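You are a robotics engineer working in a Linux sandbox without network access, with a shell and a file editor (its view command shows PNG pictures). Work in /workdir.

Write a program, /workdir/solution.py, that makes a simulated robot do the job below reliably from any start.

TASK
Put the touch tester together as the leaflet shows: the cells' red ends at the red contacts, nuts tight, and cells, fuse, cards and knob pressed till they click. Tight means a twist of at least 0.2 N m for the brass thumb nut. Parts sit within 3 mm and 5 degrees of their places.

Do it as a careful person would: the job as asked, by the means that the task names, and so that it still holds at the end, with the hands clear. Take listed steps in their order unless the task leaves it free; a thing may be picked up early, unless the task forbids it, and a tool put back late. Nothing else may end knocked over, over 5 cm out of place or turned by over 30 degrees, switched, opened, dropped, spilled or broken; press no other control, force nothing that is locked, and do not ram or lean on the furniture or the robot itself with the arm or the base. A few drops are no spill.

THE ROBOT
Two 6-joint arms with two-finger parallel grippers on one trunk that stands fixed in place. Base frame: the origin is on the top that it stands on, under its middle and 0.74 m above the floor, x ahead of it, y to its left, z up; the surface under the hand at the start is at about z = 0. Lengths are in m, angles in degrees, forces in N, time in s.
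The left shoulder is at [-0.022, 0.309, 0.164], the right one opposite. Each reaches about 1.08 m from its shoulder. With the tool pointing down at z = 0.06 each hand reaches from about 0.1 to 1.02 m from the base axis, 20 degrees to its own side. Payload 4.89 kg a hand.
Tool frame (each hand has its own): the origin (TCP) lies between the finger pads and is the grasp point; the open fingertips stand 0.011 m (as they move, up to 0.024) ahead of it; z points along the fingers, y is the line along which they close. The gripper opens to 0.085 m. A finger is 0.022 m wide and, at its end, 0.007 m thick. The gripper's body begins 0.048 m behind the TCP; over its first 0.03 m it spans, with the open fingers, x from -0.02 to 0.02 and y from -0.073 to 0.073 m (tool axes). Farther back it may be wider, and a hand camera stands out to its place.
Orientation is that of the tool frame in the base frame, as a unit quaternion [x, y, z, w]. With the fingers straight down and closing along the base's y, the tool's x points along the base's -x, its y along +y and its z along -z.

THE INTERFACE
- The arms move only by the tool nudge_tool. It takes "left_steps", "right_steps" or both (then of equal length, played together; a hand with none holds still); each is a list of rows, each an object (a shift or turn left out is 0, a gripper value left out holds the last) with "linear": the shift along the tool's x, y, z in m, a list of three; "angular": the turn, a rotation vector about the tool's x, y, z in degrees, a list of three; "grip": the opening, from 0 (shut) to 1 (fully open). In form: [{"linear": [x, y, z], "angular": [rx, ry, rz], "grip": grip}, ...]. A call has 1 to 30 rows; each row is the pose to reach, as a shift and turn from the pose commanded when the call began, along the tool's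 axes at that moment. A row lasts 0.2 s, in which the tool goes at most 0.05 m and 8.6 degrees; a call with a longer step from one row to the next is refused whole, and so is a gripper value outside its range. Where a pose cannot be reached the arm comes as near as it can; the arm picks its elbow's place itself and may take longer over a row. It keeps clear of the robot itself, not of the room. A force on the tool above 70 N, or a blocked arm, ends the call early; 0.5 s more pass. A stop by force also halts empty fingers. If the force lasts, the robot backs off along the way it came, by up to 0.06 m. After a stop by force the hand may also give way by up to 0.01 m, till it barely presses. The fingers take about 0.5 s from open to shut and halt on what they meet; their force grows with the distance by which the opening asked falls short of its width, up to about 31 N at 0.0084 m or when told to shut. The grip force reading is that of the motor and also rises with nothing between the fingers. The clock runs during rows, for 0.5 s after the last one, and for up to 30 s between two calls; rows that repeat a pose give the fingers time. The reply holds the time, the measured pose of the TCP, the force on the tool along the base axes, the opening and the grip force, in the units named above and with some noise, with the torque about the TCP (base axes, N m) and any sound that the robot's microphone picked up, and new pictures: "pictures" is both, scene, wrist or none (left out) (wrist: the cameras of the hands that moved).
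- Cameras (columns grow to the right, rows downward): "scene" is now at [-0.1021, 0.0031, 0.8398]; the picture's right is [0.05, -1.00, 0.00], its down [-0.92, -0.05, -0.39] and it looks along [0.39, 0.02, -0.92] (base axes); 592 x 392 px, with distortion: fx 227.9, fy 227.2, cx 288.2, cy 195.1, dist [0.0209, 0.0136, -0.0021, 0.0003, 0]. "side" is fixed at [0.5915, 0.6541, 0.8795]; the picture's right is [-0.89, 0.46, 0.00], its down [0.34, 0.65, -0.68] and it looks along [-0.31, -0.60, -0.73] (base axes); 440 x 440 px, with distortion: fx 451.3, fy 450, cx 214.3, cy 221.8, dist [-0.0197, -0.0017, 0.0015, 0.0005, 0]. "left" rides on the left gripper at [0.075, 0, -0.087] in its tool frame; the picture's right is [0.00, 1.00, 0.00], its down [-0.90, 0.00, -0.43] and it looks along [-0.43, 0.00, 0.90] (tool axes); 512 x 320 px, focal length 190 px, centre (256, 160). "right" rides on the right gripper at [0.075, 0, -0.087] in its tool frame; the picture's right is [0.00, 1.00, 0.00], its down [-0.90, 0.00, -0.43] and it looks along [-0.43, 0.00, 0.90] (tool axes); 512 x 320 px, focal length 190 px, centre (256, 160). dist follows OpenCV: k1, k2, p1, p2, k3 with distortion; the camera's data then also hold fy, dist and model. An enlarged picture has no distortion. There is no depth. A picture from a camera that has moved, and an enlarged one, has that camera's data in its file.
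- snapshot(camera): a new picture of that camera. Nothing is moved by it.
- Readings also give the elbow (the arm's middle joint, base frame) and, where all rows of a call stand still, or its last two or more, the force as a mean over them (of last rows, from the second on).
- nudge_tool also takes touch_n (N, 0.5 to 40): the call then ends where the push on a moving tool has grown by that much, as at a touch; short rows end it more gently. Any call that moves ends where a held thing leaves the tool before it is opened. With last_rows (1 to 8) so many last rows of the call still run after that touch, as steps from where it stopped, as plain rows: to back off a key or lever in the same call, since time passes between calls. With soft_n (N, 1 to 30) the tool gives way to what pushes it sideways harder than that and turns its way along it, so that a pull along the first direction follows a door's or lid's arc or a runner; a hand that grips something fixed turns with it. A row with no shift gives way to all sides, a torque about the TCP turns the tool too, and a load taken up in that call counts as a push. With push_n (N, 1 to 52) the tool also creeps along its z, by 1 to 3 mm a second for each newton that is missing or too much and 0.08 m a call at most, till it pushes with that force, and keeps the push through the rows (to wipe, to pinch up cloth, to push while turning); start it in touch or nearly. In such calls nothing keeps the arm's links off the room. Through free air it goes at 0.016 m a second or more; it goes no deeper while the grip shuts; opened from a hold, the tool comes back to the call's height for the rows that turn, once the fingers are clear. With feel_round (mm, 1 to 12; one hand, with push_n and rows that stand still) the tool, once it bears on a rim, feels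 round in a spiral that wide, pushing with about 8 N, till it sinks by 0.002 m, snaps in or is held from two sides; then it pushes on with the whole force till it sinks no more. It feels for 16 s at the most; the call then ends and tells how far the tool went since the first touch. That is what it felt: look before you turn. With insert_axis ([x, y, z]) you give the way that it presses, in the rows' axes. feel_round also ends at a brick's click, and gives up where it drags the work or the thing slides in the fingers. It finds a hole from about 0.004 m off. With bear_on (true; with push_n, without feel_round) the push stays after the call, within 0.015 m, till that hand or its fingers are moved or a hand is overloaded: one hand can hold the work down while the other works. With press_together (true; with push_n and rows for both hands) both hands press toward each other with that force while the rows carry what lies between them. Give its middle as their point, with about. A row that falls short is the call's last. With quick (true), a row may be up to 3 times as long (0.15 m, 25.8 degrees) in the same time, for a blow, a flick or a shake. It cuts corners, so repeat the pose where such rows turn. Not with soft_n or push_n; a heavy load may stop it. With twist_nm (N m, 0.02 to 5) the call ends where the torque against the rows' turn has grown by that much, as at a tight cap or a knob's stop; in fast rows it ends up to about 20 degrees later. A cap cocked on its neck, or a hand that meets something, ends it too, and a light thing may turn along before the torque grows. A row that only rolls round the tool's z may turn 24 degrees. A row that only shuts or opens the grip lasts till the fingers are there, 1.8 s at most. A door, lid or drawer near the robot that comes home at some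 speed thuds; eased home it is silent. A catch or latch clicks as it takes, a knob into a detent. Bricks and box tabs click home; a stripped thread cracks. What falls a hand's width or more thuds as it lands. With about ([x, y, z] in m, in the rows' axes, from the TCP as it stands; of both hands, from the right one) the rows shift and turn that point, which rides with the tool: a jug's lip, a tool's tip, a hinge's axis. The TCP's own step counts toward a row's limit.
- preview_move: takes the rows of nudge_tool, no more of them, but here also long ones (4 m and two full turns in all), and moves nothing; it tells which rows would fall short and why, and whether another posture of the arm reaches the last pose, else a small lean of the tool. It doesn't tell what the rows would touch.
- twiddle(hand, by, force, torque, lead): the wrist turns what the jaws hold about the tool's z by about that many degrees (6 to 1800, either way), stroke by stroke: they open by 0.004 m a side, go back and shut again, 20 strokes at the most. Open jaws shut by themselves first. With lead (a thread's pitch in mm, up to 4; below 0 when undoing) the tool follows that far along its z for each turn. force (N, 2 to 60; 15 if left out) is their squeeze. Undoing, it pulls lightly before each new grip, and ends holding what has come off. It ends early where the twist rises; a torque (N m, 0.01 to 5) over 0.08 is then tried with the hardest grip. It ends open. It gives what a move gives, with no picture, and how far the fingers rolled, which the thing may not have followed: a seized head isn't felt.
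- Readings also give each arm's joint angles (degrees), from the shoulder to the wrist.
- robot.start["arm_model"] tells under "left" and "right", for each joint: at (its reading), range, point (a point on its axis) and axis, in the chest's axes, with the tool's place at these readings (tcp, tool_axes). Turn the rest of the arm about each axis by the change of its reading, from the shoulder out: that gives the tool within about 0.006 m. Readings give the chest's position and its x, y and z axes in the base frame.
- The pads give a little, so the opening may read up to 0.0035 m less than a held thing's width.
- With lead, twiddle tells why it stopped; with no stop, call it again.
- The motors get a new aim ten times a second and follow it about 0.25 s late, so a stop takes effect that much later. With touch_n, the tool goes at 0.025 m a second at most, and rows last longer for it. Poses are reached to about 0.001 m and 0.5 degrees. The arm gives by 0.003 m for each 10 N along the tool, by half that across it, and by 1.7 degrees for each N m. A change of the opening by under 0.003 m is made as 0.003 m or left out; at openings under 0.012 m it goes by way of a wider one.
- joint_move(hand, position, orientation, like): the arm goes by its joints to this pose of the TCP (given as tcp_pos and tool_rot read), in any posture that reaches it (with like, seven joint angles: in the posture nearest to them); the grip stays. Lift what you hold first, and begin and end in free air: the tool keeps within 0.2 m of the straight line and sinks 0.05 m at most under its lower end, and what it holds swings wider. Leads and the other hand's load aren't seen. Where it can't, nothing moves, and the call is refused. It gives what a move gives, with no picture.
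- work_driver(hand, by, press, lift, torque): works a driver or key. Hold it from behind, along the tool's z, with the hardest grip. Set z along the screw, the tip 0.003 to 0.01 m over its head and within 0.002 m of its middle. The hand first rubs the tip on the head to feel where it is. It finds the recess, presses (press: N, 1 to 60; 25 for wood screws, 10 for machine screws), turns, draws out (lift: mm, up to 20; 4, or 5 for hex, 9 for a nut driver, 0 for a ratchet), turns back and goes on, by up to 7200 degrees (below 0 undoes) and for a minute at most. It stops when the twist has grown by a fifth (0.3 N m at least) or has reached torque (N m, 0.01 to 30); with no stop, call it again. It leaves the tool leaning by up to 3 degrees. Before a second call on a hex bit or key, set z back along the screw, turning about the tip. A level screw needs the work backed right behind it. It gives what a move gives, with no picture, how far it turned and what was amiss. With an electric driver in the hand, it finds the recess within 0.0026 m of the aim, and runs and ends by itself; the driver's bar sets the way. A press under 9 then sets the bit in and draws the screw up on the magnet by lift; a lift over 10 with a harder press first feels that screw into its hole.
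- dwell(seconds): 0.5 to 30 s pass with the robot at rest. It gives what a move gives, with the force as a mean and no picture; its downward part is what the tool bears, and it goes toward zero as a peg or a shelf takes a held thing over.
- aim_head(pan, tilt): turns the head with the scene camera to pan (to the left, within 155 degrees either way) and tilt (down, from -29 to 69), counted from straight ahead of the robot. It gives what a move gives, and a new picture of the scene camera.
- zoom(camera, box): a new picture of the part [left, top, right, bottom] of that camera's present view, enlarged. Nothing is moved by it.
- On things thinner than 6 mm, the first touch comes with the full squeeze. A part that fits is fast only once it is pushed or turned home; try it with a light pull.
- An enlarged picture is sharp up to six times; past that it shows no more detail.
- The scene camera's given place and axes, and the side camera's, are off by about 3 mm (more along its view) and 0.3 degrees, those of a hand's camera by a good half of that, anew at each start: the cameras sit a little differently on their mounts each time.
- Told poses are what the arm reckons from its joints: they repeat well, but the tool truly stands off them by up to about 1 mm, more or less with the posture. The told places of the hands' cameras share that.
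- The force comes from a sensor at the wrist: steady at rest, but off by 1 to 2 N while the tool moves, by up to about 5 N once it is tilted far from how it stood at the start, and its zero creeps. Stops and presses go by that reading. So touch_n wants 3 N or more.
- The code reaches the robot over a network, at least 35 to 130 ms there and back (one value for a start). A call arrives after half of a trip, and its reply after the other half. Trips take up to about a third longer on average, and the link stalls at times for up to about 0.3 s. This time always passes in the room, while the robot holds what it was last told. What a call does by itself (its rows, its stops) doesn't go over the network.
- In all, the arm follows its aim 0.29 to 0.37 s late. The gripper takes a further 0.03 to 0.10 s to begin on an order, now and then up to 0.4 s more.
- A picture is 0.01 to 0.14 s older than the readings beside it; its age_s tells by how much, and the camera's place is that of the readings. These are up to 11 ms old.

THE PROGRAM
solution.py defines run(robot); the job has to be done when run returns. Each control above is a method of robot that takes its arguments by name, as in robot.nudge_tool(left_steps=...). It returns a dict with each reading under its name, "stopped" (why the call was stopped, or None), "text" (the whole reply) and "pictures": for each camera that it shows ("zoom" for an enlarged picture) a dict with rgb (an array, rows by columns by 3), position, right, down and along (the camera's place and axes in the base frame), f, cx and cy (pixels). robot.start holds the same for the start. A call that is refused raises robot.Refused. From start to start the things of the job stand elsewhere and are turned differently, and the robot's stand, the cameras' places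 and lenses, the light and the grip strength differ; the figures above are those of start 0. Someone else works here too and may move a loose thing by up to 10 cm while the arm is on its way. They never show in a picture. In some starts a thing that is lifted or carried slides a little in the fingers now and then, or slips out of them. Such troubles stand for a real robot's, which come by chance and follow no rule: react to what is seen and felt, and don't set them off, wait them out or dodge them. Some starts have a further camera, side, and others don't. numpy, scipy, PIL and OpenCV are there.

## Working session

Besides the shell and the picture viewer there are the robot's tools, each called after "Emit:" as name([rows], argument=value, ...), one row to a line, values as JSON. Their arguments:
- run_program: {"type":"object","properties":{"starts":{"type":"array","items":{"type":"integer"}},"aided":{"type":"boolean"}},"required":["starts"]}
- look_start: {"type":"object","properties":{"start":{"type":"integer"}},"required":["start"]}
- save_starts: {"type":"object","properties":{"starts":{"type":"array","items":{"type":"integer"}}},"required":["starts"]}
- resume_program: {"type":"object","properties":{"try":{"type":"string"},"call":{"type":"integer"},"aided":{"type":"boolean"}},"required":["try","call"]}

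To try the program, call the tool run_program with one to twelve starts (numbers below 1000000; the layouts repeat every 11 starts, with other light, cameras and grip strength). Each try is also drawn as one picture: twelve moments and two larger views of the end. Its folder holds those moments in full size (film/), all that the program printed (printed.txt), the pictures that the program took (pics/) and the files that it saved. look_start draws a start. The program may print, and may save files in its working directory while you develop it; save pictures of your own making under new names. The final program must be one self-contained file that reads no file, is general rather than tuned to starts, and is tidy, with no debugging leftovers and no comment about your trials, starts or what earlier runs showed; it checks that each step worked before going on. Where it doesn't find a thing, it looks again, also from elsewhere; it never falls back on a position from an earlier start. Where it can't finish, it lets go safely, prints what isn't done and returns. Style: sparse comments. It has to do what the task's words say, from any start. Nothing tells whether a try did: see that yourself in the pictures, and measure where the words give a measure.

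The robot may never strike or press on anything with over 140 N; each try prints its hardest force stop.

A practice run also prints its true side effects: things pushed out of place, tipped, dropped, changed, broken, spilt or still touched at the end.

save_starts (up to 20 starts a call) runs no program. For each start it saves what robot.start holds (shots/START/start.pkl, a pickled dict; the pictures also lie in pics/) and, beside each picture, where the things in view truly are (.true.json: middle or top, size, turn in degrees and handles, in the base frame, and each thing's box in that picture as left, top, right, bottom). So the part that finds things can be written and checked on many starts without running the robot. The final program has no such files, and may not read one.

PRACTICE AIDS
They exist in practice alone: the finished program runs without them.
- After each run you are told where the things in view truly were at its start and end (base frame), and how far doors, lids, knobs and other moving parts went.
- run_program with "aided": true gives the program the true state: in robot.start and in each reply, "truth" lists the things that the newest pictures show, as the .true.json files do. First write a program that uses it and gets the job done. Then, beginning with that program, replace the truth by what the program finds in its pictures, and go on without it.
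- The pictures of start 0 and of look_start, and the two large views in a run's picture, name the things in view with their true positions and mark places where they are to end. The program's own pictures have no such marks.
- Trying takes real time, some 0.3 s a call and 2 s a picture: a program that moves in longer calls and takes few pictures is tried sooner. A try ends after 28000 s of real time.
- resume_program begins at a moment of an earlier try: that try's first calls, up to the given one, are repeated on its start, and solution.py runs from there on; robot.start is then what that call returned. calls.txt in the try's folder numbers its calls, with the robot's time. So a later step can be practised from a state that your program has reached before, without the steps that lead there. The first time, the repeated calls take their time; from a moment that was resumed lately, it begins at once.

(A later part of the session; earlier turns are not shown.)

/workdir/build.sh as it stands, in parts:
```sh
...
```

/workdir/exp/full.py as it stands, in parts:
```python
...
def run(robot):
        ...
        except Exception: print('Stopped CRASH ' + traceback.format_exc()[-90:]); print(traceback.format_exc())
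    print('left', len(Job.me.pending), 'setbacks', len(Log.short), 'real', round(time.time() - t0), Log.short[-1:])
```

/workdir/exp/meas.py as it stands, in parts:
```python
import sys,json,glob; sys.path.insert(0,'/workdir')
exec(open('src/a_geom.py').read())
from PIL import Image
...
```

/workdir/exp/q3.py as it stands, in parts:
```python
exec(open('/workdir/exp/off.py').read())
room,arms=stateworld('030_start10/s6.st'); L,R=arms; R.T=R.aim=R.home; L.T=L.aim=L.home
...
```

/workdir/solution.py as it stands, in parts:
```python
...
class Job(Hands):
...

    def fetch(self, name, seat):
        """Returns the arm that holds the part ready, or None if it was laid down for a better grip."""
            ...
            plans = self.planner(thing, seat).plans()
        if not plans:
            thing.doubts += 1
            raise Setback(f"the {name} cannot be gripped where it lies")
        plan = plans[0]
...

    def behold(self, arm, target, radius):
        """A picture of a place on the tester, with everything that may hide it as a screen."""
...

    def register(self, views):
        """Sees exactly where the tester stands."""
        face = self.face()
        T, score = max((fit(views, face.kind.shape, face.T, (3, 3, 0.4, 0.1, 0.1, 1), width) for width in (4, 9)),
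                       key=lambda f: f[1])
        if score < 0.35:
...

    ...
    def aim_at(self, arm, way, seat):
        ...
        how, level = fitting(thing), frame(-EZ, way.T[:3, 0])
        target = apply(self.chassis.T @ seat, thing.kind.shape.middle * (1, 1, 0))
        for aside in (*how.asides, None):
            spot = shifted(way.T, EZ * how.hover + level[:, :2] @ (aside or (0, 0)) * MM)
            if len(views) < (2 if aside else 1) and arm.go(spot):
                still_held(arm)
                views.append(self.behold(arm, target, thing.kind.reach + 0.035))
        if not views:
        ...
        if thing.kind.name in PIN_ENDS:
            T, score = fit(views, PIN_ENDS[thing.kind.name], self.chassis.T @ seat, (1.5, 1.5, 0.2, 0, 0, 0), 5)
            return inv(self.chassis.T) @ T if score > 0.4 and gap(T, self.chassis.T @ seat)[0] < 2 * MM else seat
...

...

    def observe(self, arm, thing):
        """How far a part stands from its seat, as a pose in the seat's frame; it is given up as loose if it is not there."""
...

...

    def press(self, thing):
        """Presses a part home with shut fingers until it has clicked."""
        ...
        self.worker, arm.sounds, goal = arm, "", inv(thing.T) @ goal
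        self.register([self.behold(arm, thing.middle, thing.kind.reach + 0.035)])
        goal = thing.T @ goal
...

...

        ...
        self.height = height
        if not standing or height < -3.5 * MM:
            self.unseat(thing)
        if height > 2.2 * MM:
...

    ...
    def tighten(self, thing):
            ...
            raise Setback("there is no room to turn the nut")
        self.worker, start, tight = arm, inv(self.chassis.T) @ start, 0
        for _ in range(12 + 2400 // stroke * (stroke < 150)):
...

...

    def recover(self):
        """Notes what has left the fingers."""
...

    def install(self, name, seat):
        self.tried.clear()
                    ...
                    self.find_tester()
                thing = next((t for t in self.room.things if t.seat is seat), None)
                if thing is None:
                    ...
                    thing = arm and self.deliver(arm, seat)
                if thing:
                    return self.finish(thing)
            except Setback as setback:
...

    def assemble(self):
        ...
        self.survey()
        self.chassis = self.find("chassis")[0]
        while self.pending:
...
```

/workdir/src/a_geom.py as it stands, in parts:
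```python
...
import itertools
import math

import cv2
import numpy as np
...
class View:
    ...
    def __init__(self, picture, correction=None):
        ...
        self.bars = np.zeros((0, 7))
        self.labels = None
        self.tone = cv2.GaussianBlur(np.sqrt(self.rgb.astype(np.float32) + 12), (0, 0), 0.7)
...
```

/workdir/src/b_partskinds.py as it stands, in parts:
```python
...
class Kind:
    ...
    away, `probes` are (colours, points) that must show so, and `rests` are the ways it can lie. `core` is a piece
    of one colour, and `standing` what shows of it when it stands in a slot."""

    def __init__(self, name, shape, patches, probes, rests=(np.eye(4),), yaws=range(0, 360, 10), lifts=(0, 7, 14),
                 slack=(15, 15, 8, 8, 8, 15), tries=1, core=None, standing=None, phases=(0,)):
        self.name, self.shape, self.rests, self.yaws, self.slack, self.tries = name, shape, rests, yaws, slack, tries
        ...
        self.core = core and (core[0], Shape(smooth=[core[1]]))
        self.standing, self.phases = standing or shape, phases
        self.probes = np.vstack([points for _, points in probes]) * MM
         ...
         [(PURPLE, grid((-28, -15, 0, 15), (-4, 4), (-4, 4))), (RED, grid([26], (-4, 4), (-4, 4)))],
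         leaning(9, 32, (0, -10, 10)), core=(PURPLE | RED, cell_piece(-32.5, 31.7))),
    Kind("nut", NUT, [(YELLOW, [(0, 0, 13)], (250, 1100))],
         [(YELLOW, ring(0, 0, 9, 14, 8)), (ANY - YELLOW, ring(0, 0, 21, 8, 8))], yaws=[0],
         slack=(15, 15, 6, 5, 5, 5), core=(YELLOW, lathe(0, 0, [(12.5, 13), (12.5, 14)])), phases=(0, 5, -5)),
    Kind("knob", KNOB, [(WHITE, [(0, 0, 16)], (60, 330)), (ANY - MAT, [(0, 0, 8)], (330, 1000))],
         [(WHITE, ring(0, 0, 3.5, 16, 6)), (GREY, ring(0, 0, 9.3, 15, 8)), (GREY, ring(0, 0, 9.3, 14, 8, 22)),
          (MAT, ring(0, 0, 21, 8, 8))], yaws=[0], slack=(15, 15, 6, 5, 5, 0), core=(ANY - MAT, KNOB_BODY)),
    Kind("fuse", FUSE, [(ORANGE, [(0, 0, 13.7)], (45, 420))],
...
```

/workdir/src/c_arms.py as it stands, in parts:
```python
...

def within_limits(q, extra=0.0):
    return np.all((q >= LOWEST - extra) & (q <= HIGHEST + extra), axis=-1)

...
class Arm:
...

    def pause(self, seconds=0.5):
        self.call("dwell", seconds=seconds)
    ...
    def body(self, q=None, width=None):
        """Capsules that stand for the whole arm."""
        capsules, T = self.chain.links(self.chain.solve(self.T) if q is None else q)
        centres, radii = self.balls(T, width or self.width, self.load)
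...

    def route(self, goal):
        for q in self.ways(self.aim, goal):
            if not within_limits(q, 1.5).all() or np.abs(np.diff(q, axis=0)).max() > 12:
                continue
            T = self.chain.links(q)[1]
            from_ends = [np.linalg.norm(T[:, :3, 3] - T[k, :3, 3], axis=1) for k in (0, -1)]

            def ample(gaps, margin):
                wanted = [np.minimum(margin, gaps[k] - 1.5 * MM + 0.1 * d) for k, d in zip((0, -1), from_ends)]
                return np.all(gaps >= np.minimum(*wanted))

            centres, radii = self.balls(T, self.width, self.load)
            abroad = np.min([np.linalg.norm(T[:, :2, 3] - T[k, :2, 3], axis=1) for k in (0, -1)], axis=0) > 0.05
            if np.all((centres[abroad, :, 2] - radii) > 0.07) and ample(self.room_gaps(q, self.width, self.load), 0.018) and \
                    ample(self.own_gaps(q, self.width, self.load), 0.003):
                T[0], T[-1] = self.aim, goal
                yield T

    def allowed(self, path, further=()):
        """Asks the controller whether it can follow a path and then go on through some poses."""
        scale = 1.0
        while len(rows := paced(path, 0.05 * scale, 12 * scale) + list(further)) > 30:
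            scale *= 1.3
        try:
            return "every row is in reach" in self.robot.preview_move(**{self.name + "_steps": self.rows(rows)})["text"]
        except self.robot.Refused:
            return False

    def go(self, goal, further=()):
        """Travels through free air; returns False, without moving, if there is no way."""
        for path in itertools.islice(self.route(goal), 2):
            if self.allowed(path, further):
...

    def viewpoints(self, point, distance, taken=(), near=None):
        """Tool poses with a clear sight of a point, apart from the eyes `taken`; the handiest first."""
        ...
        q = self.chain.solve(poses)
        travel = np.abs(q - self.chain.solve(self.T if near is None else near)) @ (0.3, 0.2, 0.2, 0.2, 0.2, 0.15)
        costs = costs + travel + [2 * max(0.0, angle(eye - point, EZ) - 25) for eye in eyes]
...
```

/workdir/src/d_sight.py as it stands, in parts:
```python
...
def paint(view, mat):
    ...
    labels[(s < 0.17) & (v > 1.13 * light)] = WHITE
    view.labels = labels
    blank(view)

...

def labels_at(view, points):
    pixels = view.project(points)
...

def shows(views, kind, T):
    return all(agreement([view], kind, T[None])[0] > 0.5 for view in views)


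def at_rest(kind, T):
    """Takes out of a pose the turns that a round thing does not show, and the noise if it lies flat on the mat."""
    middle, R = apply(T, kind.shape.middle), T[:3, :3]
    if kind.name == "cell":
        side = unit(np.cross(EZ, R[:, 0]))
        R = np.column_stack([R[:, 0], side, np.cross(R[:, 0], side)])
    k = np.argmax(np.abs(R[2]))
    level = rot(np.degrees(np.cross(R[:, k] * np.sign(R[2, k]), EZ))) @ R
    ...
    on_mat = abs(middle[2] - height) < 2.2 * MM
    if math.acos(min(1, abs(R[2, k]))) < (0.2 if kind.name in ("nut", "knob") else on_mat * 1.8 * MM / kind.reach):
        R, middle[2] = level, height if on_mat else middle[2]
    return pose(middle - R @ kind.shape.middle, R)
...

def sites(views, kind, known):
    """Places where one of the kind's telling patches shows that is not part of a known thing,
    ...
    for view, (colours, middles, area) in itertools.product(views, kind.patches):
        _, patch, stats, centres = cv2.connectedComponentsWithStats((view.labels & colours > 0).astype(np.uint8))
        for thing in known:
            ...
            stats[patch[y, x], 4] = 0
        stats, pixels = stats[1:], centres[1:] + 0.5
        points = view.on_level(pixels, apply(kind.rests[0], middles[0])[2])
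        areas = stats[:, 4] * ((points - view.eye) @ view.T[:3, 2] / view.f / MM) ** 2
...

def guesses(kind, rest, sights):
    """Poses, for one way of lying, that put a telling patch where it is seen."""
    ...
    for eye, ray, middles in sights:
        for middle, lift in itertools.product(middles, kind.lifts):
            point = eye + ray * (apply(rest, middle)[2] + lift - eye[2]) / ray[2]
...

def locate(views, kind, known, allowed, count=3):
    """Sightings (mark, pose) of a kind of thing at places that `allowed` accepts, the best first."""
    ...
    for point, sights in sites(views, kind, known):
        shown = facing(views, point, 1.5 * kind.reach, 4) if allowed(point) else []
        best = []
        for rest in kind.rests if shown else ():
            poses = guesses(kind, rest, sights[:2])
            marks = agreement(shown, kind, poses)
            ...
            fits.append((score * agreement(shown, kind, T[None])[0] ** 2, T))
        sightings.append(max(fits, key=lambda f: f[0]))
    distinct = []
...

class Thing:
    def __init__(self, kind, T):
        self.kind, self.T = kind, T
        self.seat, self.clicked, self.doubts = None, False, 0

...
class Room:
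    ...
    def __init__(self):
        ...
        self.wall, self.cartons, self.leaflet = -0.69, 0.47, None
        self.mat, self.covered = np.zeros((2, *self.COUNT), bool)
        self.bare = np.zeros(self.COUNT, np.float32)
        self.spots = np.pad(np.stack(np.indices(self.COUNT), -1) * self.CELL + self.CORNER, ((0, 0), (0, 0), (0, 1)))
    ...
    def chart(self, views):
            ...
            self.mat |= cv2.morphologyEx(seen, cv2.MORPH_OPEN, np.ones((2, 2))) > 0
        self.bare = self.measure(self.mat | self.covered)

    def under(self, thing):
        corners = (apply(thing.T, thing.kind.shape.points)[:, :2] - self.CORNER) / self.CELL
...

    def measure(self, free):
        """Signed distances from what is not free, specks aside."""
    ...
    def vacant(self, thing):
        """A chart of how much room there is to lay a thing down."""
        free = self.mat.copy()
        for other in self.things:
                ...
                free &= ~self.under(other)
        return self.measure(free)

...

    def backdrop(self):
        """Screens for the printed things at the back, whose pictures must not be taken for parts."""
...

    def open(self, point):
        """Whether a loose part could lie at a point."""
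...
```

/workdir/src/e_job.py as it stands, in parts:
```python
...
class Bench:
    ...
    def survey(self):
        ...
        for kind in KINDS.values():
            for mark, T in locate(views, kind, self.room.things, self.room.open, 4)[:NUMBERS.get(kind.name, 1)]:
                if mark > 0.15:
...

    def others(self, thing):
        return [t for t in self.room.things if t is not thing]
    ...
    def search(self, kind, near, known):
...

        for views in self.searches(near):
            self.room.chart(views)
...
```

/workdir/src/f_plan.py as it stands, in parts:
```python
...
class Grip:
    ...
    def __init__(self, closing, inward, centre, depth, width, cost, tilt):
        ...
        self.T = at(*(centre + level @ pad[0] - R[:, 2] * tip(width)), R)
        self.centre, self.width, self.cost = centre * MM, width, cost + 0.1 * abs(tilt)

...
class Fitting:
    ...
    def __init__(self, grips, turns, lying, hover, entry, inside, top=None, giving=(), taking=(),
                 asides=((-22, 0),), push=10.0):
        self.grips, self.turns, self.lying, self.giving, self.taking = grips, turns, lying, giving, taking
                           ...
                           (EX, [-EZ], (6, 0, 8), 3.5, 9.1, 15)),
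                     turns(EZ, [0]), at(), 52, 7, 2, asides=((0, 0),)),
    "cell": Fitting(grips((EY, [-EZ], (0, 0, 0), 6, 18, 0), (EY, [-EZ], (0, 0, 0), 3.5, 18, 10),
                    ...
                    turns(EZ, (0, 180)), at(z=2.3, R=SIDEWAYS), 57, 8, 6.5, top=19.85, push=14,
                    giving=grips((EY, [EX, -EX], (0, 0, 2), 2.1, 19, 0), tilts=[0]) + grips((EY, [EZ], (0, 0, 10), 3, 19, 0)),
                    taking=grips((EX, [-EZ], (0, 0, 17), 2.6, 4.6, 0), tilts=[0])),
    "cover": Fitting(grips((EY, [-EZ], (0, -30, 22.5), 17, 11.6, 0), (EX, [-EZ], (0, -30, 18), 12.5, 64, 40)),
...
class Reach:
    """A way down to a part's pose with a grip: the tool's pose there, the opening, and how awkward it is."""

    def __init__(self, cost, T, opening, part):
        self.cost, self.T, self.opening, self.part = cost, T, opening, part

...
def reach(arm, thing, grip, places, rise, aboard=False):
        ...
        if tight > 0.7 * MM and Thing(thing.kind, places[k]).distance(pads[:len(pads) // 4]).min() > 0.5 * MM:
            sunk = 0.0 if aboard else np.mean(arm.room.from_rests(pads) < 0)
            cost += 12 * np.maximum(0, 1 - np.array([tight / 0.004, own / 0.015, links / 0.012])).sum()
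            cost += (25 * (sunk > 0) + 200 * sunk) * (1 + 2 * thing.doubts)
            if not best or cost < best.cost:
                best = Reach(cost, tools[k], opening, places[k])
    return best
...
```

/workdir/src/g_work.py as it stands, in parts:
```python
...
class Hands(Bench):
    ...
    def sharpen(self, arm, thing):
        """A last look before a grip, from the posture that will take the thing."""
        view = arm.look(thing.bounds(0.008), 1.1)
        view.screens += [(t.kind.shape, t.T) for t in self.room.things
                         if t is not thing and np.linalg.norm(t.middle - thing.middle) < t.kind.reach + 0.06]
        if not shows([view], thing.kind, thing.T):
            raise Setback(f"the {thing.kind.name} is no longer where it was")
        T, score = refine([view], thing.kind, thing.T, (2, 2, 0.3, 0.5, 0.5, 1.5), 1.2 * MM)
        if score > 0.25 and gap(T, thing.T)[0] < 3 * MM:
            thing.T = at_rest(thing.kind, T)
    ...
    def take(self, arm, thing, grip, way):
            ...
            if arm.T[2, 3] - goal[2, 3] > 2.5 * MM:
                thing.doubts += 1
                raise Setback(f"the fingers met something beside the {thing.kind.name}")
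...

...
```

```bash
cd /workdir && cat > exp/rec.py <<'E'

import sys
EVENTS = []; DEPTH = [0]
def tagged(f, name):
    def g(w):
        s = f(w); s.tag = (name, w); return s
    return g
gripper_shape, finger_shape = tagged(gripper_shape, 'gripper_shape'), tagged(finger_shape, 'finger_shape')
for _k, _v in list(globals().items()):
    if isinstance(_v, Shape): _v.tag = _k
for _k, _v in KINDS.items():
    if not hasattr(_v.standing, 'tag'): _v.standing.tag = 'KINDS["%s"].standing' % _k
for _k, _v in PIN_ENDS.items(): _v.tag = 'PIN_ENDS["%s"]' % _k
_picture = Arm.picture
def picture(self, *boxes):
    v = _picture(self, *boxes); n = self.robot.n
    v.calls, v.arm, v.width = list(range(n - len(boxes) + 1, n + 1)), self, self.width; return v
Arm.picture = picture
def pack(x):
    if isinstance(x, View): return dict(view=x.calls, T=x.T, tool=x.tool, bars=x.bars, mat=x.arm.mat, arm=x.arm.name, width=x.width, screens=pack(x.screens))
    if isinstance(x, Shape): return dict(shape=getattr(x, 'tag', None))
    if isinstance(x, Kind): return dict(kind=x.name)
    if isinstance(x, Thing): return dict(thing=x.kind.name, T=x.T.copy(), seat=x.seat)
    if isinstance(x, (list, tuple)): return [pack(y) for y in x]
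    if isinstance(x, dict): return {k: pack(y) for k, y in x.items()}
    return None if callable(x) else x
def recorded(f):
    def g(*a, **k):
        DEPTH[0] += 1
        try: r = f(*a, **k)
        finally: DEPTH[0] -= 1
        fr = sys._getframe(1)
        while fr.f_code.co_name.startswith('<'): fr = fr.f_back
        if not DEPTH[0] and fr.f_code.co_name != 'calibrate':
            spy = Job.me.spy
            EVENTS.append(dict(n=spy.n, by=fr.f_code.co_name, f=f.__name__, a=pack(a), k=pack(k), r=r,
                               truth=[(t['name'], t['centre'], t.get('yaw')) for t in getattr(spy, 'truth', [])]))
        return r
    return g
fit, refine, locate = recorded(fit), recorded(refine), recorded(locate)
E
cat >> exp/off.py <<'E'
def unpack(x,z):
    if isinstance(x,list): return [unpack(y,z) for y in x]
    if isinstance(x,dict):
        if 'view' in x:
            shots=[shot(z[c]) for c in x['view']]; t=[s['rgb'] for s in shots]
            v=View({**shots[0],'rgb':np.vstack([np.hstack(t[:2]),np.hstack(t[2:])]) if len(t)==4 else t[0]})
            v.T,v.tool,v.bars,v.width,v.arm=x['T'],x['tool'],x['bars'],x['width'],x['arm']; scr=[tuple(s) for s in unpack(x['screens'],z)]
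            v.screens=[s for s in scr if s[0] in (CARTONS,LEAFLET_SCREEN)]+scr[:1]; paint(v,x['mat']); v.screens=scr
            return v
        if 'shape' in x: t=x['shape']; return None if t is None else eval(t) if isinstance(t,str) else eval(t[0])(t[1])
        if 'kind' in x: return KINDS[x['kind']]
        if 'thing' in x: t=Thing(KINDS[x['thing']],x['T']); t.seat=x['seat']; return t
        return {k:unpack(y,z) for k,y in x.items()}
    return x
def events(run): return pickle.load(open('/workdir/runs/'+run+'/events.pkl','rb'))
def args(run,e): return unpack(e['a'],zooms(run))
def ps(T): return '%s %s' % ((T[:3, 3] * 1000).round(1), rotvec(T[:3, :3]).round(1))
E
cat > ev.py <<'E'
# ev.py RUN from to [cols scale] : overlays of the recorded fits between two calls -> v/m.png
exec(open('/workdir/exp/off.py').read())
run=sys.argv[1]; ims=[]; best={}
for e in events(run):
    if int(sys.argv[2])<=e['n']<=int(sys.argv[3]):
        r=e['r'] if e['f']!='locate' else (e['r'][0][::-1] if e['r'] else (None,0))
        key=(e['n'],e['by'],e['f'],str(e['a'][1]))
        if key not in best or r[1]>best[key][1][1]: best[key]=(e,r)
for key,(e,(T,s)) in best.items():
    a=args(run,e); shape=a[1].shape if isinstance(a[1],Kind) else a[1]
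    print(*key,round(s,2),T is not None and ps(T))
    for v in a[0][:3]:
        im=overlay(v,[(shape,T)] if T is not None else []); im=cv2.resize(im,(512,320),interpolation=cv2.INTER_AREA) if im.shape[1]>512 else im
        cv2.putText(im,f"{e['n']} {e['by']} {s:.2f}",(3,14),0,0.5,(255,255,0)); ims.append(im)
show(ims,int(sys.argv[4]) if len(sys.argv)>4 else 3,float(sys.argv[5]) if len(sys.argv)>5 else 1)
E
python - <<'E'
s=open('/workdir/exp/full.py').read()
s=s.replace("    print('left', len","    pickle.dump(EVENTS, open('events.pkl', 'wb'))\n    print('left', len")
open('/workdir/exp/full.py','w').write(s)
E
python pic.py 030_start10 605 626 3 1 0.8
```

```text
[608, 612, 626]
```

View /workdir/v/m.png

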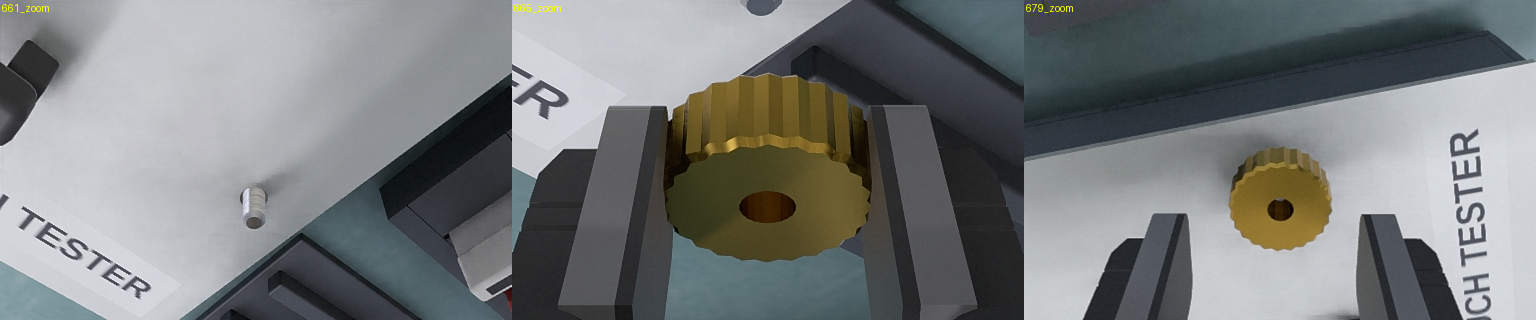

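```bash
cd /workdir && cat > st.py <<'E'
import glob,re,sys,collections,numpy as np
np.set_printoptions(suppress=True,linewidth=200)
G=collections.defaultdict(list); I=collections.defaultdict(list)
def vec(s): return np.array([float(x) for x in s.split()])
for f in sorted(glob.glob(f'runs/{sys.argv[1]}*/log.txt')):
    for l in open(f):
        if l.startswith('##'): step=l.split()[-1]
        m=re.search(r'gauge (\S+) slide \[(.*?)\] \[(.*?)\]',l)
        if m: s=vec(m[2]); G[step].append((s@(-.62,0,.78),s@(.78,0,.62),vec(m[3])[1],float(m[1])))
        m=re.search(r'insert (\w+) touch \[(.*?)\].*end \[(.*?)\]',l)
        if m and (np.abs(vec(m[2])-vec(m[3])).max()>0.3 or m[1]=='False'): I[step].append(f"{f.split('/')[1][4:]}:{m[1][0]} h{vec(m[2])[2]} ->{vec(m[3])}")
for k,v in G.items():
    v=np.array(v); print(k,len(v),'ray',np.percentile(v[:,0],[0,25,50,75,100]).round(1),'perp',np.percentile(v[:,1],[0,25,50,75,100]).round(1),'rot',np.percentile(v[:,2],[0,50,100]).round(1),'score',np.percentile(v[:,3],[0,50]).round(2))
for k,v in I.items(): print(k,v)
E
python st.py 030
```

```text
board 10 ray [-2.4 -0.8 -0.2  0.2  2.6] perp [-0.3 -0.2  0.2  0.5  1.4] rot [-1.4  0.   2.3] score [0.6  0.64]
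cell 19 ray [-0.4  0.6  0.8  1.6  3. ] perp [-0.5 -0.2  0.3  0.5  0.7] rot [-2.4  0.2  2. ] score [0.69 0.75]
fuse 17 ray [-1.2 -0.6 -0.3  0.8  2.1] perp [-0.6 -0.3 -0.1  0.4  1.8] rot [-2.4 -0.5  0. ] score [0.49 0.64]
cover 9 ray [-0.6  0.2  0.3  0.3  0.7] perp [-1.  -0.8  0.   0.3  0.9] rot [-4.1 -0.2  0.6] score [0.64 0.88]
nut 14 ray [-3.6 -0.9 -0.4  0.1  2.1] perp [-1.1 -0.5 -0.2  0.2  0.9] rot [-0.8  0.9  2. ] score [0.59 0.72]
card 20 ray [-1.  -0.5  0.2  1.5  4.9] perp [-0.8 -0.2 -0.1  0.2  2.2] rot [-0.8 -0.3  0.5] score [0.51 0.71]
knob 5 ray [1.2 1.2 1.2 2.  4.1] perp [-1.  -0.2  0.2  0.2  0.3] rot [-0.6  0.1  0.7] score [0.61 0.83]
nut ['start1:T h11.8 ->[ 2.5 -0.3  5.3]', 'start1:T h12.0 ->[2.9 0.6 5.5]', 'start10:T h13.4 ->[1.  3.  6.7]', 'start4:T h12.6 ->[-1.9  2.5  6.5]', 'start6:T h12.2 ->[-0.4 -1.8  6.3]']
knob ['start1:T h9.8 ->[ 2.2 -0.3 -1.6]', 'start6:T h11.0 ->[-0.5 -2.2 -0.3]', 'start7:T h9.2 ->[ 1.7 -1.9 -1.6]', 'start9:T h9.6 ->[ 1.  -1.7 -1.3]']
fuse ['start6:T h7.0 ->[-1.4 -0.1  5.6]']
```

```bash
cd /workdir && for s in 1 4 6 7 9; do echo S$s; awk '/^##/{st=$3} (st=="nut"||st=="knob") && /took|pin at|gauge|insert|unit moved/' runs/030_start$s/log.txt | sed -E 's/ +/ /g; s/F \[[^]]*\]//g; s/\[[0-9]+\]//' | cut -c1-100 | tr '\n' '|' | sed 's/| took/\n took/g'; echo; done | cut -c1-330
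```

```text
S1
  took left w25.4/24.8 lean 10 c13|  unit moved [-1.3 0. -0. ] [ 0. -0. -0.]|  pin at [-0.5 -0.1 -0. ] [-0. -0. 0.]|  gauge 0.59 slide [ 0.6 -0. -0.7] [-0.6 1.4 -0.2] err [-0.1 0. -0.2]|  insert True touch [ 0.1 -0. 11.8]  end [ 2.5 -0.3 5.3]  |  unit moved [ 1.3 -0.1 -0. ] [-0. -0. 0.1]|  took left w25.4/24.8 lean 20 c13|  pin 
S4
  took left w25.4/25.5 lean 30 c25|  pin at [-0.7 0.5 0. ] [ 0. -0. 0.]|  gauge 0.59 slide [ 2.8 -0. -2.4] [-0. 0.9 -0.1] err [-1. 1.2 0.9]|  insert True touch [-0.2 -0.7 12.6]  end [-1.9 2.5 6.5]  |  unit moved [ 1.7 0.2 -0.2] [ 0. -0. -0.]|  took left w25.4/24.8 lean 10 c8|  unit moved [-1.9 0.3 -0. ] [-0. 0. -0.1]|  pin at [ 
S6
  took left w25.4/25.5 lean 10 c8|  pin at [-0.5 -0.6 -0. ] [ 0. -0. -0.]|  gauge 0.74 slide [-0.7 -0. -0.3] [-0.2 0.3 0.1] err [-0.1 0.9 0.2]|  insert True touch [ 0.3 -0.2 12.2]  end [-0.4 -1.8 6.3]  |  unit moved [ 1.2 0.5 -0. ] [-0. -0. 0.1]|  took left w25.4/24.7 lean 45 c19|  gauge 0.78 slide [-0.4 -0.2 -0.6] [2.5 2. 2.5] 
S7
  took left w25.4/24.7 lean 10 c4|  pin at [ 0.7 -0.4 0. ] [ 0. 0. -0.]|  gauge 0.65 slide [ 0.1 -0. -1. ] [-0.1 0.8 0.6] err [-0.3 0.9 0.9]|  insert True touch [-0.5 -0.5 5.7]  end [-0.5 -0.5 5.7]  |  took left w25.4/25.5 lean 10 c10|  pin at [0.7 0.8 0. ] [-0. 0. 0.]|  gauge 0.69 slide [ 0.2 -0. -0.7] [-0. 1.2 0.5] err [0.7 0.
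S9
  took left w25.4/25.5 lean 0 c1|  pin at [-0.3 -0.6 0. ] [ 0. -0. -0.]|  gauge 0.80 slide [ 0.5 -0.1 -0.8] [ 0.1 0.5 -0.2] err [-0.5 -0.5 0.8]|  insert True touch [-0.2 -0.4 6.4]  end [-0.2 -0.4 6.4]  |  took left w25.4/25.5 lean 10 c11|  pin at [-0.5 -0.7 0. ] [-0. -0. -0.]|  gauge 0.71 slide [ 0.2 -0. 0.1] [-0.6 0.5 0.4] err 
```

```bash
cd /workdir && cp -r src /tmp/src030 && cat > /tmp/p.py <<'E'
exec(open('/workdir/exp/sub.py').read())
# ---- routes
between('c_arms.py','    def route(self, goal):','    def allowed(','''    def route(self, goal):
        """Clear paths to a pose: first those with ample room, then the widest of the tight ones."""
        tight = []
        for q in self.ways(self.aim, goal):
            beyond = np.maximum(LOWEST - q, q - HIGHEST)
            if not np.all(beyond < np.maximum(beyond[0], 0) + 1.5) or np.abs(np.diff(q, axis=0)).max() > 12:
                continue
            T = self.chain.links(q)[1]
            from_ends = np.linalg.norm(T[:, :3, 3] - T[[0, -1], None, :3, 3], axis=2)
            abroad = np.linalg.norm(T[:, :2, 3] - T[[0, -1], None, :2, 3], axis=2).min(0) > 0.05
            centres, radii = self.balls(T[abroad], self.width, self.load)
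            height = (centres[..., 2] - radii).min(initial=1.0)
            if height < 0.055:
                continue

            def clear(gaps, margin, widening):
                return np.all(gaps >= np.minimum(margin, (gaps[[0, -1], None] - 1.5 * MM + widening * from_ends).min(0)))

            room, own = self.room_gaps(q, self.width, self.load), self.own_gaps(q, self.width, self.load)
            T[0], T[-1] = self.aim, goal
            if height > 0.07 and clear(room, 0.018, 0.1) and clear(own, 0.003, 0.1):
                yield T
            elif clear(room, 0.006, 0) and clear(own, -0.008, 0):
                tight.append((-np.minimum(room, 0.018).mean() - np.minimum(own, 0).min(), T))
        yield from (T for _, T in sorted(tight, key=lambda t: t[0]))

''')
sub('c_arms.py','itertools.islice(self.route(goal), 2)','itertools.islice(self.route(goal), 3)')
sub('c_arms.py','''def within_limits(q, extra=0.0):
    return np.all((q >= LOWEST - extra) & (q <= HIGHEST + extra), axis=-1)''','''def within_limits(q):
    return np.all((q >= LOWEST) & (q <= HIGHEST), axis=-1)''')
sub('c_arms.py','''    def pause(self''','''    def roll_to(self, goal):
        """Moves by the joints to a pose close by that differs mainly by the roll of the wrist."""
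        start, end = self.chain.solve([self.aim, goal])
        self.play([*self.chain.links(np.linspace(start, end, 2 + int(abs(end - start)[5] / 7))[1:])[1], goal])

    def pause(self''')

# ---- colours
sub('a_geom.py','self.labels = None','self.colours = self.labels = None')
between('d_sight.py','''    view.labels = labels
    blank(view)''','def labels_at','''    labels[(view.rgb[..., :2].min(2) > 240) & (view.rgb[..., 2] < 232)] = YELLOW  # glare on brass
    view.colours = labels
    blank(view)


def blank(view):
    """Labels the pixels by their colours, but for those that show the robot or a screen."""
    pixels = np.stack(np.meshgrid(np.arange(4, view.size[0], 8), np.arange(4, view.size[1], 8)), -1)
    hidden = view.blocked(view.on_level(pixels.reshape(-1, 2), 0.01)).reshape(pixels.shape[:2])
    view.labels = view.colours * cv2.resize((~hidden).astype(np.uint8), tuple(view.size), interpolation=cv2.INTER_NEAREST)


''')
between('d_sight.py','def shows(','def at_rest','''def shows(views, kind, T):
    """False if a picture shows other colours where the thing should be."""
    own = kind.colours & MAT == 0
    for view in views:
        labels = labels_at(view, apply(T, kind.probes[own]))
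        if kind.weights[own] @ ((labels & kind.colours[own] > 0) - 0.45 * (labels > 0)) < -0.03:
            return False
    return True


''')
sub('d_sight.py','''    if kind.name == "cell":
        side = unit(np.cross(EZ, R[:, 0]))
        R = np.column_stack([R[:, 0], side, np.cross(R[:, 0], side)])
''','''    if kind.axis is not None and abs(R[2] @ kind.axis) < 0.95:
        side = R.T @ unit(np.cross(EZ, R @ kind.axis))
        R = R @ frame(kind.axis, side) @ frame(kind.axis, EY).T
''')
sub('d_sight.py','''    if math.acos(min(1, abs(R[2, k]))) < (0.2 if kind.name in ("nut", "knob") else on_mat * 1.8 * MM / kind.reach):''',
'''    if on_mat and math.acos(min(1, abs(R[2, k]))) < (3.6 if kind.axis is EZ else 1.8) * MM / kind.reach:''')
sub('d_sight.py','R, middle[2] = level, height if on_mat else middle[2]','R, middle[2] = level, height')
sub('d_sight.py','def sites(views, kind, known):','def sites(views, kind, known, floor):')
sub('d_sight.py','connectedComponentsWithStats((view.labels & colours','connectedComponentsWithStats((view.colours & colours')
sub('d_sight.py','''        stats, pixels = stats[1:], centres[1:] + 0.5
        points = view.on_level(pixels, apply(kind.rests[0], middles[0])[2])''','''        hidden = np.bincount(patch[view.labels == 0], minlength=len(stats))
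        stats[hidden > 0.4 * stats[:, 4], 4] = 0
        stats, pixels = stats[1:], centres[1:] + 0.5
        points = view.on_level(pixels, floor + apply(kind.rests[0], middles[0])[2])''')
sub('d_sight.py','def guesses(kind, rest, sights):','def guesses(kind, rest, sights, floor):')
sub('d_sight.py','itertools.product(middles, kind.lifts)','itertools.product(middles, floor + kind.lifts)')
between('d_sight.py','def locate(','''        shown = facing(views, point''','''def sighting(views, kind, T):
    """The mark and the fitted pose of a thing that is thought to lie at a pose."""
    near = facing(views, apply(T, kind.shape.middle), kind.reach, 3)
    T, score = refine(near, kind, T, kind.slack, 1.5 * MM + 0.02 * kind.reach)
    return score * agreement(views, kind, T[None])[0] ** 2, T


def locate(views, kind, known, allowed, count=3, floor=0.0):
    """Sightings of a kind of thing at places that `allowed` accepts, on or a little above `floor`; the best first."""
    options = []
    for point, sights in sites(views, kind, known, floor):
''')
sub('d_sight.py','guesses(kind, rest, sights[:2])','guesses(kind, rest, sights[:2], floor)')
between('d_sight.py','''        fits = []
        for _, T in sorted((b for b''','''        sightings.append(max''','''        fits = [sighting(shown, kind, jiggle(shown, kind, T, 1.0 * MM + 0.03 * kind.reach))
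                for mark, T in best if mark > top - 0.2]
''')
sub('d_sight.py','self.seat, self.clicked, self.doubts = None, False, 0','self.seat, self.clicked, self.doubts, self.leeway = None, False, 0, 1.0')
sub('d_sight.py','''class Thing:
''','''class Thing:
    """A part at a pose. `doubts` counts the vain tries to grip it; `leeway` is how far the pads may then overlap a rest."""

''')
sub('d_sight.py','''        self.mat, self.covered = np.zeros((2, *self.COUNT), bool)
''','''        self.mat, self.footprints = np.zeros(self.COUNT, bool), {}
''')
between('d_sight.py','''        self.bare = self.measure(self.mat | self.covered)

    def under''','    def measure','''        self.bare = self.measure(np.any([self.mat, *self.footprints.values()], axis=0))

    def under(self, thing, spare):
        corners = (apply(thing.T, thing.kind.shape.points)[:, :2] - self.CORNER) / self.CELL
        under = np.zeros(self.COUNT, np.uint8)
        cv2.fillConvexPoly(under, cv2.convexHull(np.rint(corners[:, ::-1]).astype(np.int32)), 1)
        return cv2.dilate(under, np.ones((2 * spare + 1,) * 2)) > 0

    def add(self, thing, views=()):
        """Takes note of a thing; what hides the mat under it is no rest to beware of."""
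        if thing not in self.things:
            self.things.append(thing)
        self.footprints[thing] = self.under(thing, 1 if views else 2)
        self.chart(views)

    def forget(self, thing):
        self.things.remove(thing)
        self.footprints.pop(thing, None)

''')
between('d_sight.py','''        free = self.mat.copy()''','''        return self.measure(free)''','''        free = self.mat & ~np.any([self.under(other, 2) for other in self.things if other is not thing], axis=0)
''')
sub('d_sight.py','''    def backdrop(self):''','''    def backdrop(self):''')
between('d_sight.py','    def open(self, point):',None,'''    def from_backdrop(self, point):
        leaflet = 1.0 if self.leaflet is None else LEAFLET.distance(apply(inv(self.leaflet), [point * (1, 1, 0)]))[0]
        return min(self.cartons - point[0], leaflet - 0.01)

    def open(self, point):
        """Whether a loose part could lie at a point."""
        return self.from_backdrop(point) > 0 and self.read(self.bare, point) > -0.11

    def credible(self, sightings):
        """The poses of the sightings that are good enough, with less trust in those right by the backdrop."""
        marked = [(mark * (1 if self.from_backdrop(T[:3, 3]) > 0.025 else 0.5), T) for mark, T in sightings if mark > 0.15]
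        return [T for _, T in sorted(marked, key=lambda m: -m[0])]
''')

# ---- kinds
sub('b_partskinds.py','core=None, standing=None, phases=(0,)):','core=None, standing=None, axis=None, phases=(0,)):')
sub('b_partskinds.py','self.standing, self.phases = standing or shape, phases','self.standing, self.axis, self.phases = standing or shape, axis, phases')
sub('b_partskinds.py','''of one colour, and `standing` what shows of it when it stands in a slot."""''','''of one colour, `standing` what shows of it when it stands in a slot, and `axis` the line that it is round about."""''')
sub('b_partskinds.py','core=(PURPLE | RED, cell_piece(-32.5, 31.7))),','core=(PURPLE | RED, cell_piece(-32.5, 31.7)), axis=EX),')
sub('b_partskinds.py','13), (12.5, 14)])), phases','13), (12.5, 14)])), axis=EZ, phases')
sub('b_partskinds.py','core=(ANY - MAT, KNOB_BODY)),','core=(ANY - MAT, KNOB_BODY), axis=EZ),')

# ---- bench
between('e_job.py','''            for mark, T in locate(views, kind, self.room.things, self.room.open, 4)''','    def others(','''            for T in self.room.credible(locate(views, kind, self.room.things, self.room.open, 5))[:NUMBERS.get(kind.name, 1)]:
                self.room.add(Thing(kind, at_rest(kind, T)))

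    def behold(self, arm, points, *subjects):
        """A picture of some points, with all but its subjects that may hide them as screens."""
        view = arm.look(points, 1.1)
        view.screens += [(t.kind.shape, t.T) for t in self.room.things
                         if t not in subjects and math.dist(t.middle, points.mean(0)) < t.kind.reach + 0.15]
        if arm.load:
            view.screens.append((arm.load[0].kind.shape, view.tool @ arm.load[1]))
        return view

    def close_views(self, arm, point, distance, shoot):
        """Two pictures of a place from different sides, as far as the arm gets there."""
        views = []
        self.use(arm)
        for _ in range(2):
            if any(arm.go(spot) for spot in itertools.islice(arm.viewpoints(point, distance, [v.eye for v in views]), 5)):
                views.append(shoot())
        return views

    def inspect(self, thing, arm):
        """Finds a thing's pose from close by; False if it is not seen where it was."""
        kind = thing.kind
        views = self.close_views(arm, thing.middle, 0.15 + 0.8 * kind.reach, lambda: self.behold(arm, thing.bounds(0.014), thing))
        if not views:
            return False
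        floor = max(0.0, apply(thing.T, kind.hull)[:, 2].min() - 0.007)
        found = locate(views, kind, self.others(thing), lambda p: math.dist(p[:2], thing.middle[:2]) < kind.reach + 0.02, 2, floor)
        mark, T = max(found + [sighting(views, kind, thing.T)], key=lambda s: s[0])
        if mark < 0.22 or not shows(views, kind, T):
            return False
        thing.T = at_rest(kind, T)
        self.room.add(thing, views)
        return True

''')
between('e_job.py','        for views in self.searches(near):',None,'''        def aboard(point):
            return possible(point) and any(t.kind.name == "chassis" and t.distance(point[None] * (1, 1, 0))[0] < 0.03 for t in known)

        for views in self.searches(near):
            self.room.chart(views)
            for T in self.room.credible(locate(views, kind, known, possible, 5) + locate(views, kind, known, aboard, 3, 0.025)):
                return at_rest(kind, T)
        raise Impasse(f"the {kind.name} cannot be found")

    def lose(self, thing):
        self.room.forget(thing)
        self.last_seen[thing.kind.name] = thing.middle

    def find(self, name):
        """A loose thing of a kind with its exact pose; one that has gone astray comes first."""
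        kind = KINDS[name]
        for _ in range(5):
            loose = [t for t in self.room.things if t.kind is kind and t.seat is None]
            if name in self.last_seen or not loose:
                thing = Thing(kind, self.search(kind, self.last_seen.pop(name, None), self.room.things))
                thing.doubts = -2
                self.room.add(thing)
            else:
                thing = min(loose, key=lambda t: t.doubts)
            if any(self.inspect(thing, arm) for arm in self.nearer(thing.middle)):
                return thing
            self.refuted.append((name, thing.middle))
            self.lose(thing)
        raise Setback(f"the {name} cannot be made out")
''')
sub('c_arms.py','def viewpoints(self, point, distance, taken=(), near=None):','def viewpoints(self, point, distance, taken):')
sub('c_arms.py','self.chain.solve(self.T if near is None else near)','self.chain.solve(self.T)')

# ---- planner
sub('f_plan.py','cost + 0.1 * abs(tilt)','cost + max(0.1 * tilt, -0.4 * tilt)')
sub('f_plan.py','''            sunk = 0.0 if aboard else np.mean(arm.room.from_rests(pads) < 0)
''','''            sunk = 0.0 if aboard else max(0.0, -arm.room.from_rests(pads).min())
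''')
sub('f_plan.py','cost += (25 * (sunk > 0) + 200 * sunk) * (1 + 2 * thing.doubts)','cost += 20 * (sunk > 0) + 6 * sunk / MM + 150 * (sunk > thing.leeway)')
sub('f_plan.py','best = Reach(cost, tools[k], opening, places[k])','best = Reach(cost, tools[k], opening, places[k], sunk)')
sub('f_plan.py','''the opening, and how awkward it is."""

    def __init__(self, cost, T, opening, part):
        self.cost, self.T, self.opening, self.part = cost, T, opening, part''','''the opening, how awkward it is,
    and how far the pads overlap what may be a rest."""

    def __init__(self, cost, T, opening, part, sunk):
        self.cost, self.T, self.opening, self.part, self.sunk = cost, T, opening, part, sunk''')
sub('f_plan.py','''tilts=[0]) + grips((EY, [EZ], (0, 0, 10), 3, 19, 0)),''','''tilts=[0])
                    + grips((EY, [EZ], (0, 0, 10), 3, 19, 0), (EY, [EZ], (0, 0, 2), 2.2, 15, 20)),''')
sub('f_plan.py','asides=((-22, 0),)','asides=((-30, 32), (-30, -32))')
sub('f_plan.py','52, 7, 2, asides=((0, 0),)','52, 7, 2, asides=((0, 25), (0, -25))')

# ---- hands
between('g_work.py','        view = arm.look(thing.bounds(0.008), 1.1)','        if not shows([view]','''        view = self.behold(arm, thing.bounds(0.008), thing)
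''')
sub('g_work.py','(2, 2, 0.3, 0.5, 0.5, 1.5), 1.2 * MM)','(3, 3, 0.1, 0.5, 0.5, 1.5), 1.8 * MM)')
sub('g_work.py','gap(T, thing.T)[0] < 3 * MM','gap(T, thing.T)[0] < 4 * MM')
sub('g_work.py','''                thing.doubts += 1
''','''                thing.doubts += 1
                thing.leeway = max(0.0, way.sunk - 1 * MM)
''')
sub('g_work.py','''        arm.load = (thing, inv(view.tool) @ T)
        return score''','''        # One picture tells little about a shift along its line of sight, unless the thing has plainly slid.
        centre = apply(T, arm.grasp.centre)
        ray, slide = unit(centre - view.eye), centre - apply(view.tool @ held, arm.grasp.centre)
        trust = np.clip(np.linalg.norm(np.cross(slide, ray)) / (2.5 * MM), 0.25, 1)
        arm.load = (thing, inv(view.tool) @ shifted(T, -(1 - trust) * (slide @ ray) * ray))
        return score''')

# ---- job
between('h_job.py','    def fetch(','        if not plans:\n            thing.doubts','''    def fetch(self, thing, seat):
        """Returns the arm that holds the part ready, or None if it was laid down for a better grip."""
        plans = self.planner(thing, seat).plans()
''')
sub('h_job.py','f"the {name} cannot be gripped where it lies"','f"the {thing.kind.name} cannot be gripped where it lies"')
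between('h_job.py','    def behold(','    def register','''    def regard(self, arm, thing, seat, *subjects):
        """A picture of a part's seat and the tester round it."""
        points = apply(self.chassis.T @ seat, thing.kind.shape.middle * (1, 1, 0) + ring(0, 0, thing.kind.reach + 0.035, 0, 8))
        return self.behold(arm, points, self.chassis, self.face(), *subjects)

''')
sub('h_job.py','''        T, score = max((fit(views, face.kind.shape, face.T, (3, 3, 0.4, 0.1, 0.1, 1), width) for width in (4, 9)),
                       key=lambda f: f[1])''','''        slack = (3, 3, 1.0 if len(views) > 1 else 0.05, 0.1, 0.1, 1)
        T, score = max((fit(views, face.kind.shape, face.T, slack, width) for width in (4, 9)), key=lambda f: f[1])''')
sub('h_job.py','''        target = apply(self.chassis.T @ seat, thing.kind.shape.middle * (1, 1, 0))
''','')
sub('h_job.py','views.append(self.behold(arm, target, thing.kind.reach + 0.035))','views.append(self.regard(arm, thing, seat))')
sub('h_job.py','if len(views) < (2 if aside else 1) and arm.go(spot):','if len(views) < 2 and arm.go(spot):')
sub('h_job.py','''for aside in (*how.asides, None):
            spot = shifted(way.T, EZ * how.hover + level[:, :2] @ (aside or (0, 0)) * MM)''','''for aside in (*how.asides, (0, 0)):
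            spot = shifted(way.T, EZ * how.hover + level[:, :2] @ aside * MM)''')
sub('h_job.py','(1.5, 1.5, 0.2, 0, 0, 0), 5)','(1.5, 1.5, 0.5, 0, 0, 0), 5)')
between('h_job.py','    def observe(','    def press(','''    def observe(self, thing, views):
        """Where a part stands, as a pose in its seat's frame; None if it is not seen there."""
        kind = thing.kind
        if thing is not self.face():
            self.register(views)
        for view in views:
            view.screens = [s for s in view.screens if s[1] is not thing.T]
            view.screens += [(t.kind.shape, t.T) for t in {self.face()} - {thing}]
        seat, aside = self.chassis.T @ thing.seat, 2.0 if len(views) > 1 else 0.6
        T, score = max((refine(views, kind, shifted(seat, EZ * z), (aside, aside, 5, 2, 2, 5), 1.5 * MM)
                        for z in (0.0, fitting(thing).inside * 0.7)), key=lambda f: f[1])
        return inv(seat) @ T if score > 0.25 and shows(views, kind, T) else None

    def sits(self, thing, seat):
        """Whether a part stands in its seat, if not yet all the way down."""
        how, place = fitting(thing), inv(self.chassis.T @ seat) @ thing.T
        turned = min(gap(place, turn)[1] for turn in how.turns) if thing.kind.axis is None else \\
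            angle(place[:3, :3] @ thing.kind.axis, thing.kind.axis)
        return np.linalg.norm(place[:2, 3]) < 3 * MM and -3 * MM < place[2, 3] < how.inside + 1 * MM and \\
            turned < min(8, 200 * MM / thing.kind.reach)

    def doubt(self, thing):
        """Takes a part for loose again, to be looked at first."""
        thing.seat, thing.doubts = None, -2
        raise Setback(f"the {thing.kind.name} does not seem to sit in its seat")

''')
sub('h_job.py','self.register([self.behold(arm, thing.middle, thing.kind.reach + 0.035)])','self.register([self.regard(arm, thing, thing.seat)])')
sub('h_job.py','''< -3.5 * MM:
            self.unseat(thing)''','''< -3.5 * MM:
            self.doubt(thing)''')
between('h_job.py','        self.worker, start, tight = arm','    def recover','''        self.worker, start, firm = arm, inv(self.chassis.T) @ start, False
        for _ in range(14 + 2400 // stroke * (stroke < 150)):
            views = []
            for roll in (min(stroke, 90), 0):
                arm.roll_to(shifted(self.chassis.T @ start, EZ * 0.035) @ pose(R=rot(EZ * roll)))
                views.append(self.regard(arm, thing, thing.seat))
            place = self.observe(thing, views)
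            if place is None:
                self.doubt(thing)
            self.height = place[2, 3]
            if firm and place[2, 3] < 1.8 * MM:
                return
            goal = shifted(self.chassis.T @ start, self.chassis.T[:3, :3] @ np.clip(place[:3, 3], (-1, -1, 0), (1, 1, 0.007)))
            arm.line(arm.sink(goal, (0.025, 0.018)), 0.004, hold=1, touch_n=6)
            text = arm.call("twiddle", hand=arm.name, by=900 if stroke == 150 else stroke, torque=TWIST, lead=1.0)["text"]
            rolled = re.search(r"fingers rolled: *(-?[\\d.]+)", text)
            firm = "rose to the torque" in text and rolled is not None and float(rolled[1]) < 30
            arm.aim = arm.T.copy()
            arm.line(shifted(arm.aim, EZ * 0.03), 0.008, width=36)
        raise Setback("the nut has not come tight on the cover")

    def finish(self, thing):
        if fitting(thing).top:
            self.press(thing)
        elif thing.kind.name == "nut":
            self.tighten(thing)
        elif self.worker:
            place = self.observe(thing, [self.regard(self.worker, thing, thing.seat)])
            if place is None or np.linalg.norm(place[:3, 3]) > 2.8 * MM or gap(place, np.eye(4))[1] > 2.5:
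                self.doubt(thing)

''')
between('h_job.py','''                thing = next((t for t in self.room.things if t.seat is seat), None)''','''                if thing:
''','''                thing = next((t for t in self.room.things if t.seat is seat), None) or self.place(name, seat)
''')
sub('h_job.py','''    def install(''','''    def place(self, name, seat):
        """Gets a part into its seat and returns it; None if it has only been brought nearer to that."""
        arm = next((a for a in self.arms if a.load), None)
        if arm is None:
            thing = self.find(name)
            if self.sits(thing, seat):
                thing.seat, thing.T, self.worker = seat, self.chassis.T @ seat, None
                return thing
            arm = self.fetch(thing, seat)
        return arm and self.deliver(arm, seat)

    def install(''')
sub('h_job.py','self.find("chassis")[0]','self.find("chassis")')
sub('a_geom.py','import math\n','import math\nimport re\n')
E
python /tmp/p.py && ./build.sh && python -m pyflakes solution.py 2>&1 | head
```

```text
2161 solution.py
python3.13: No module named pyflakes
```

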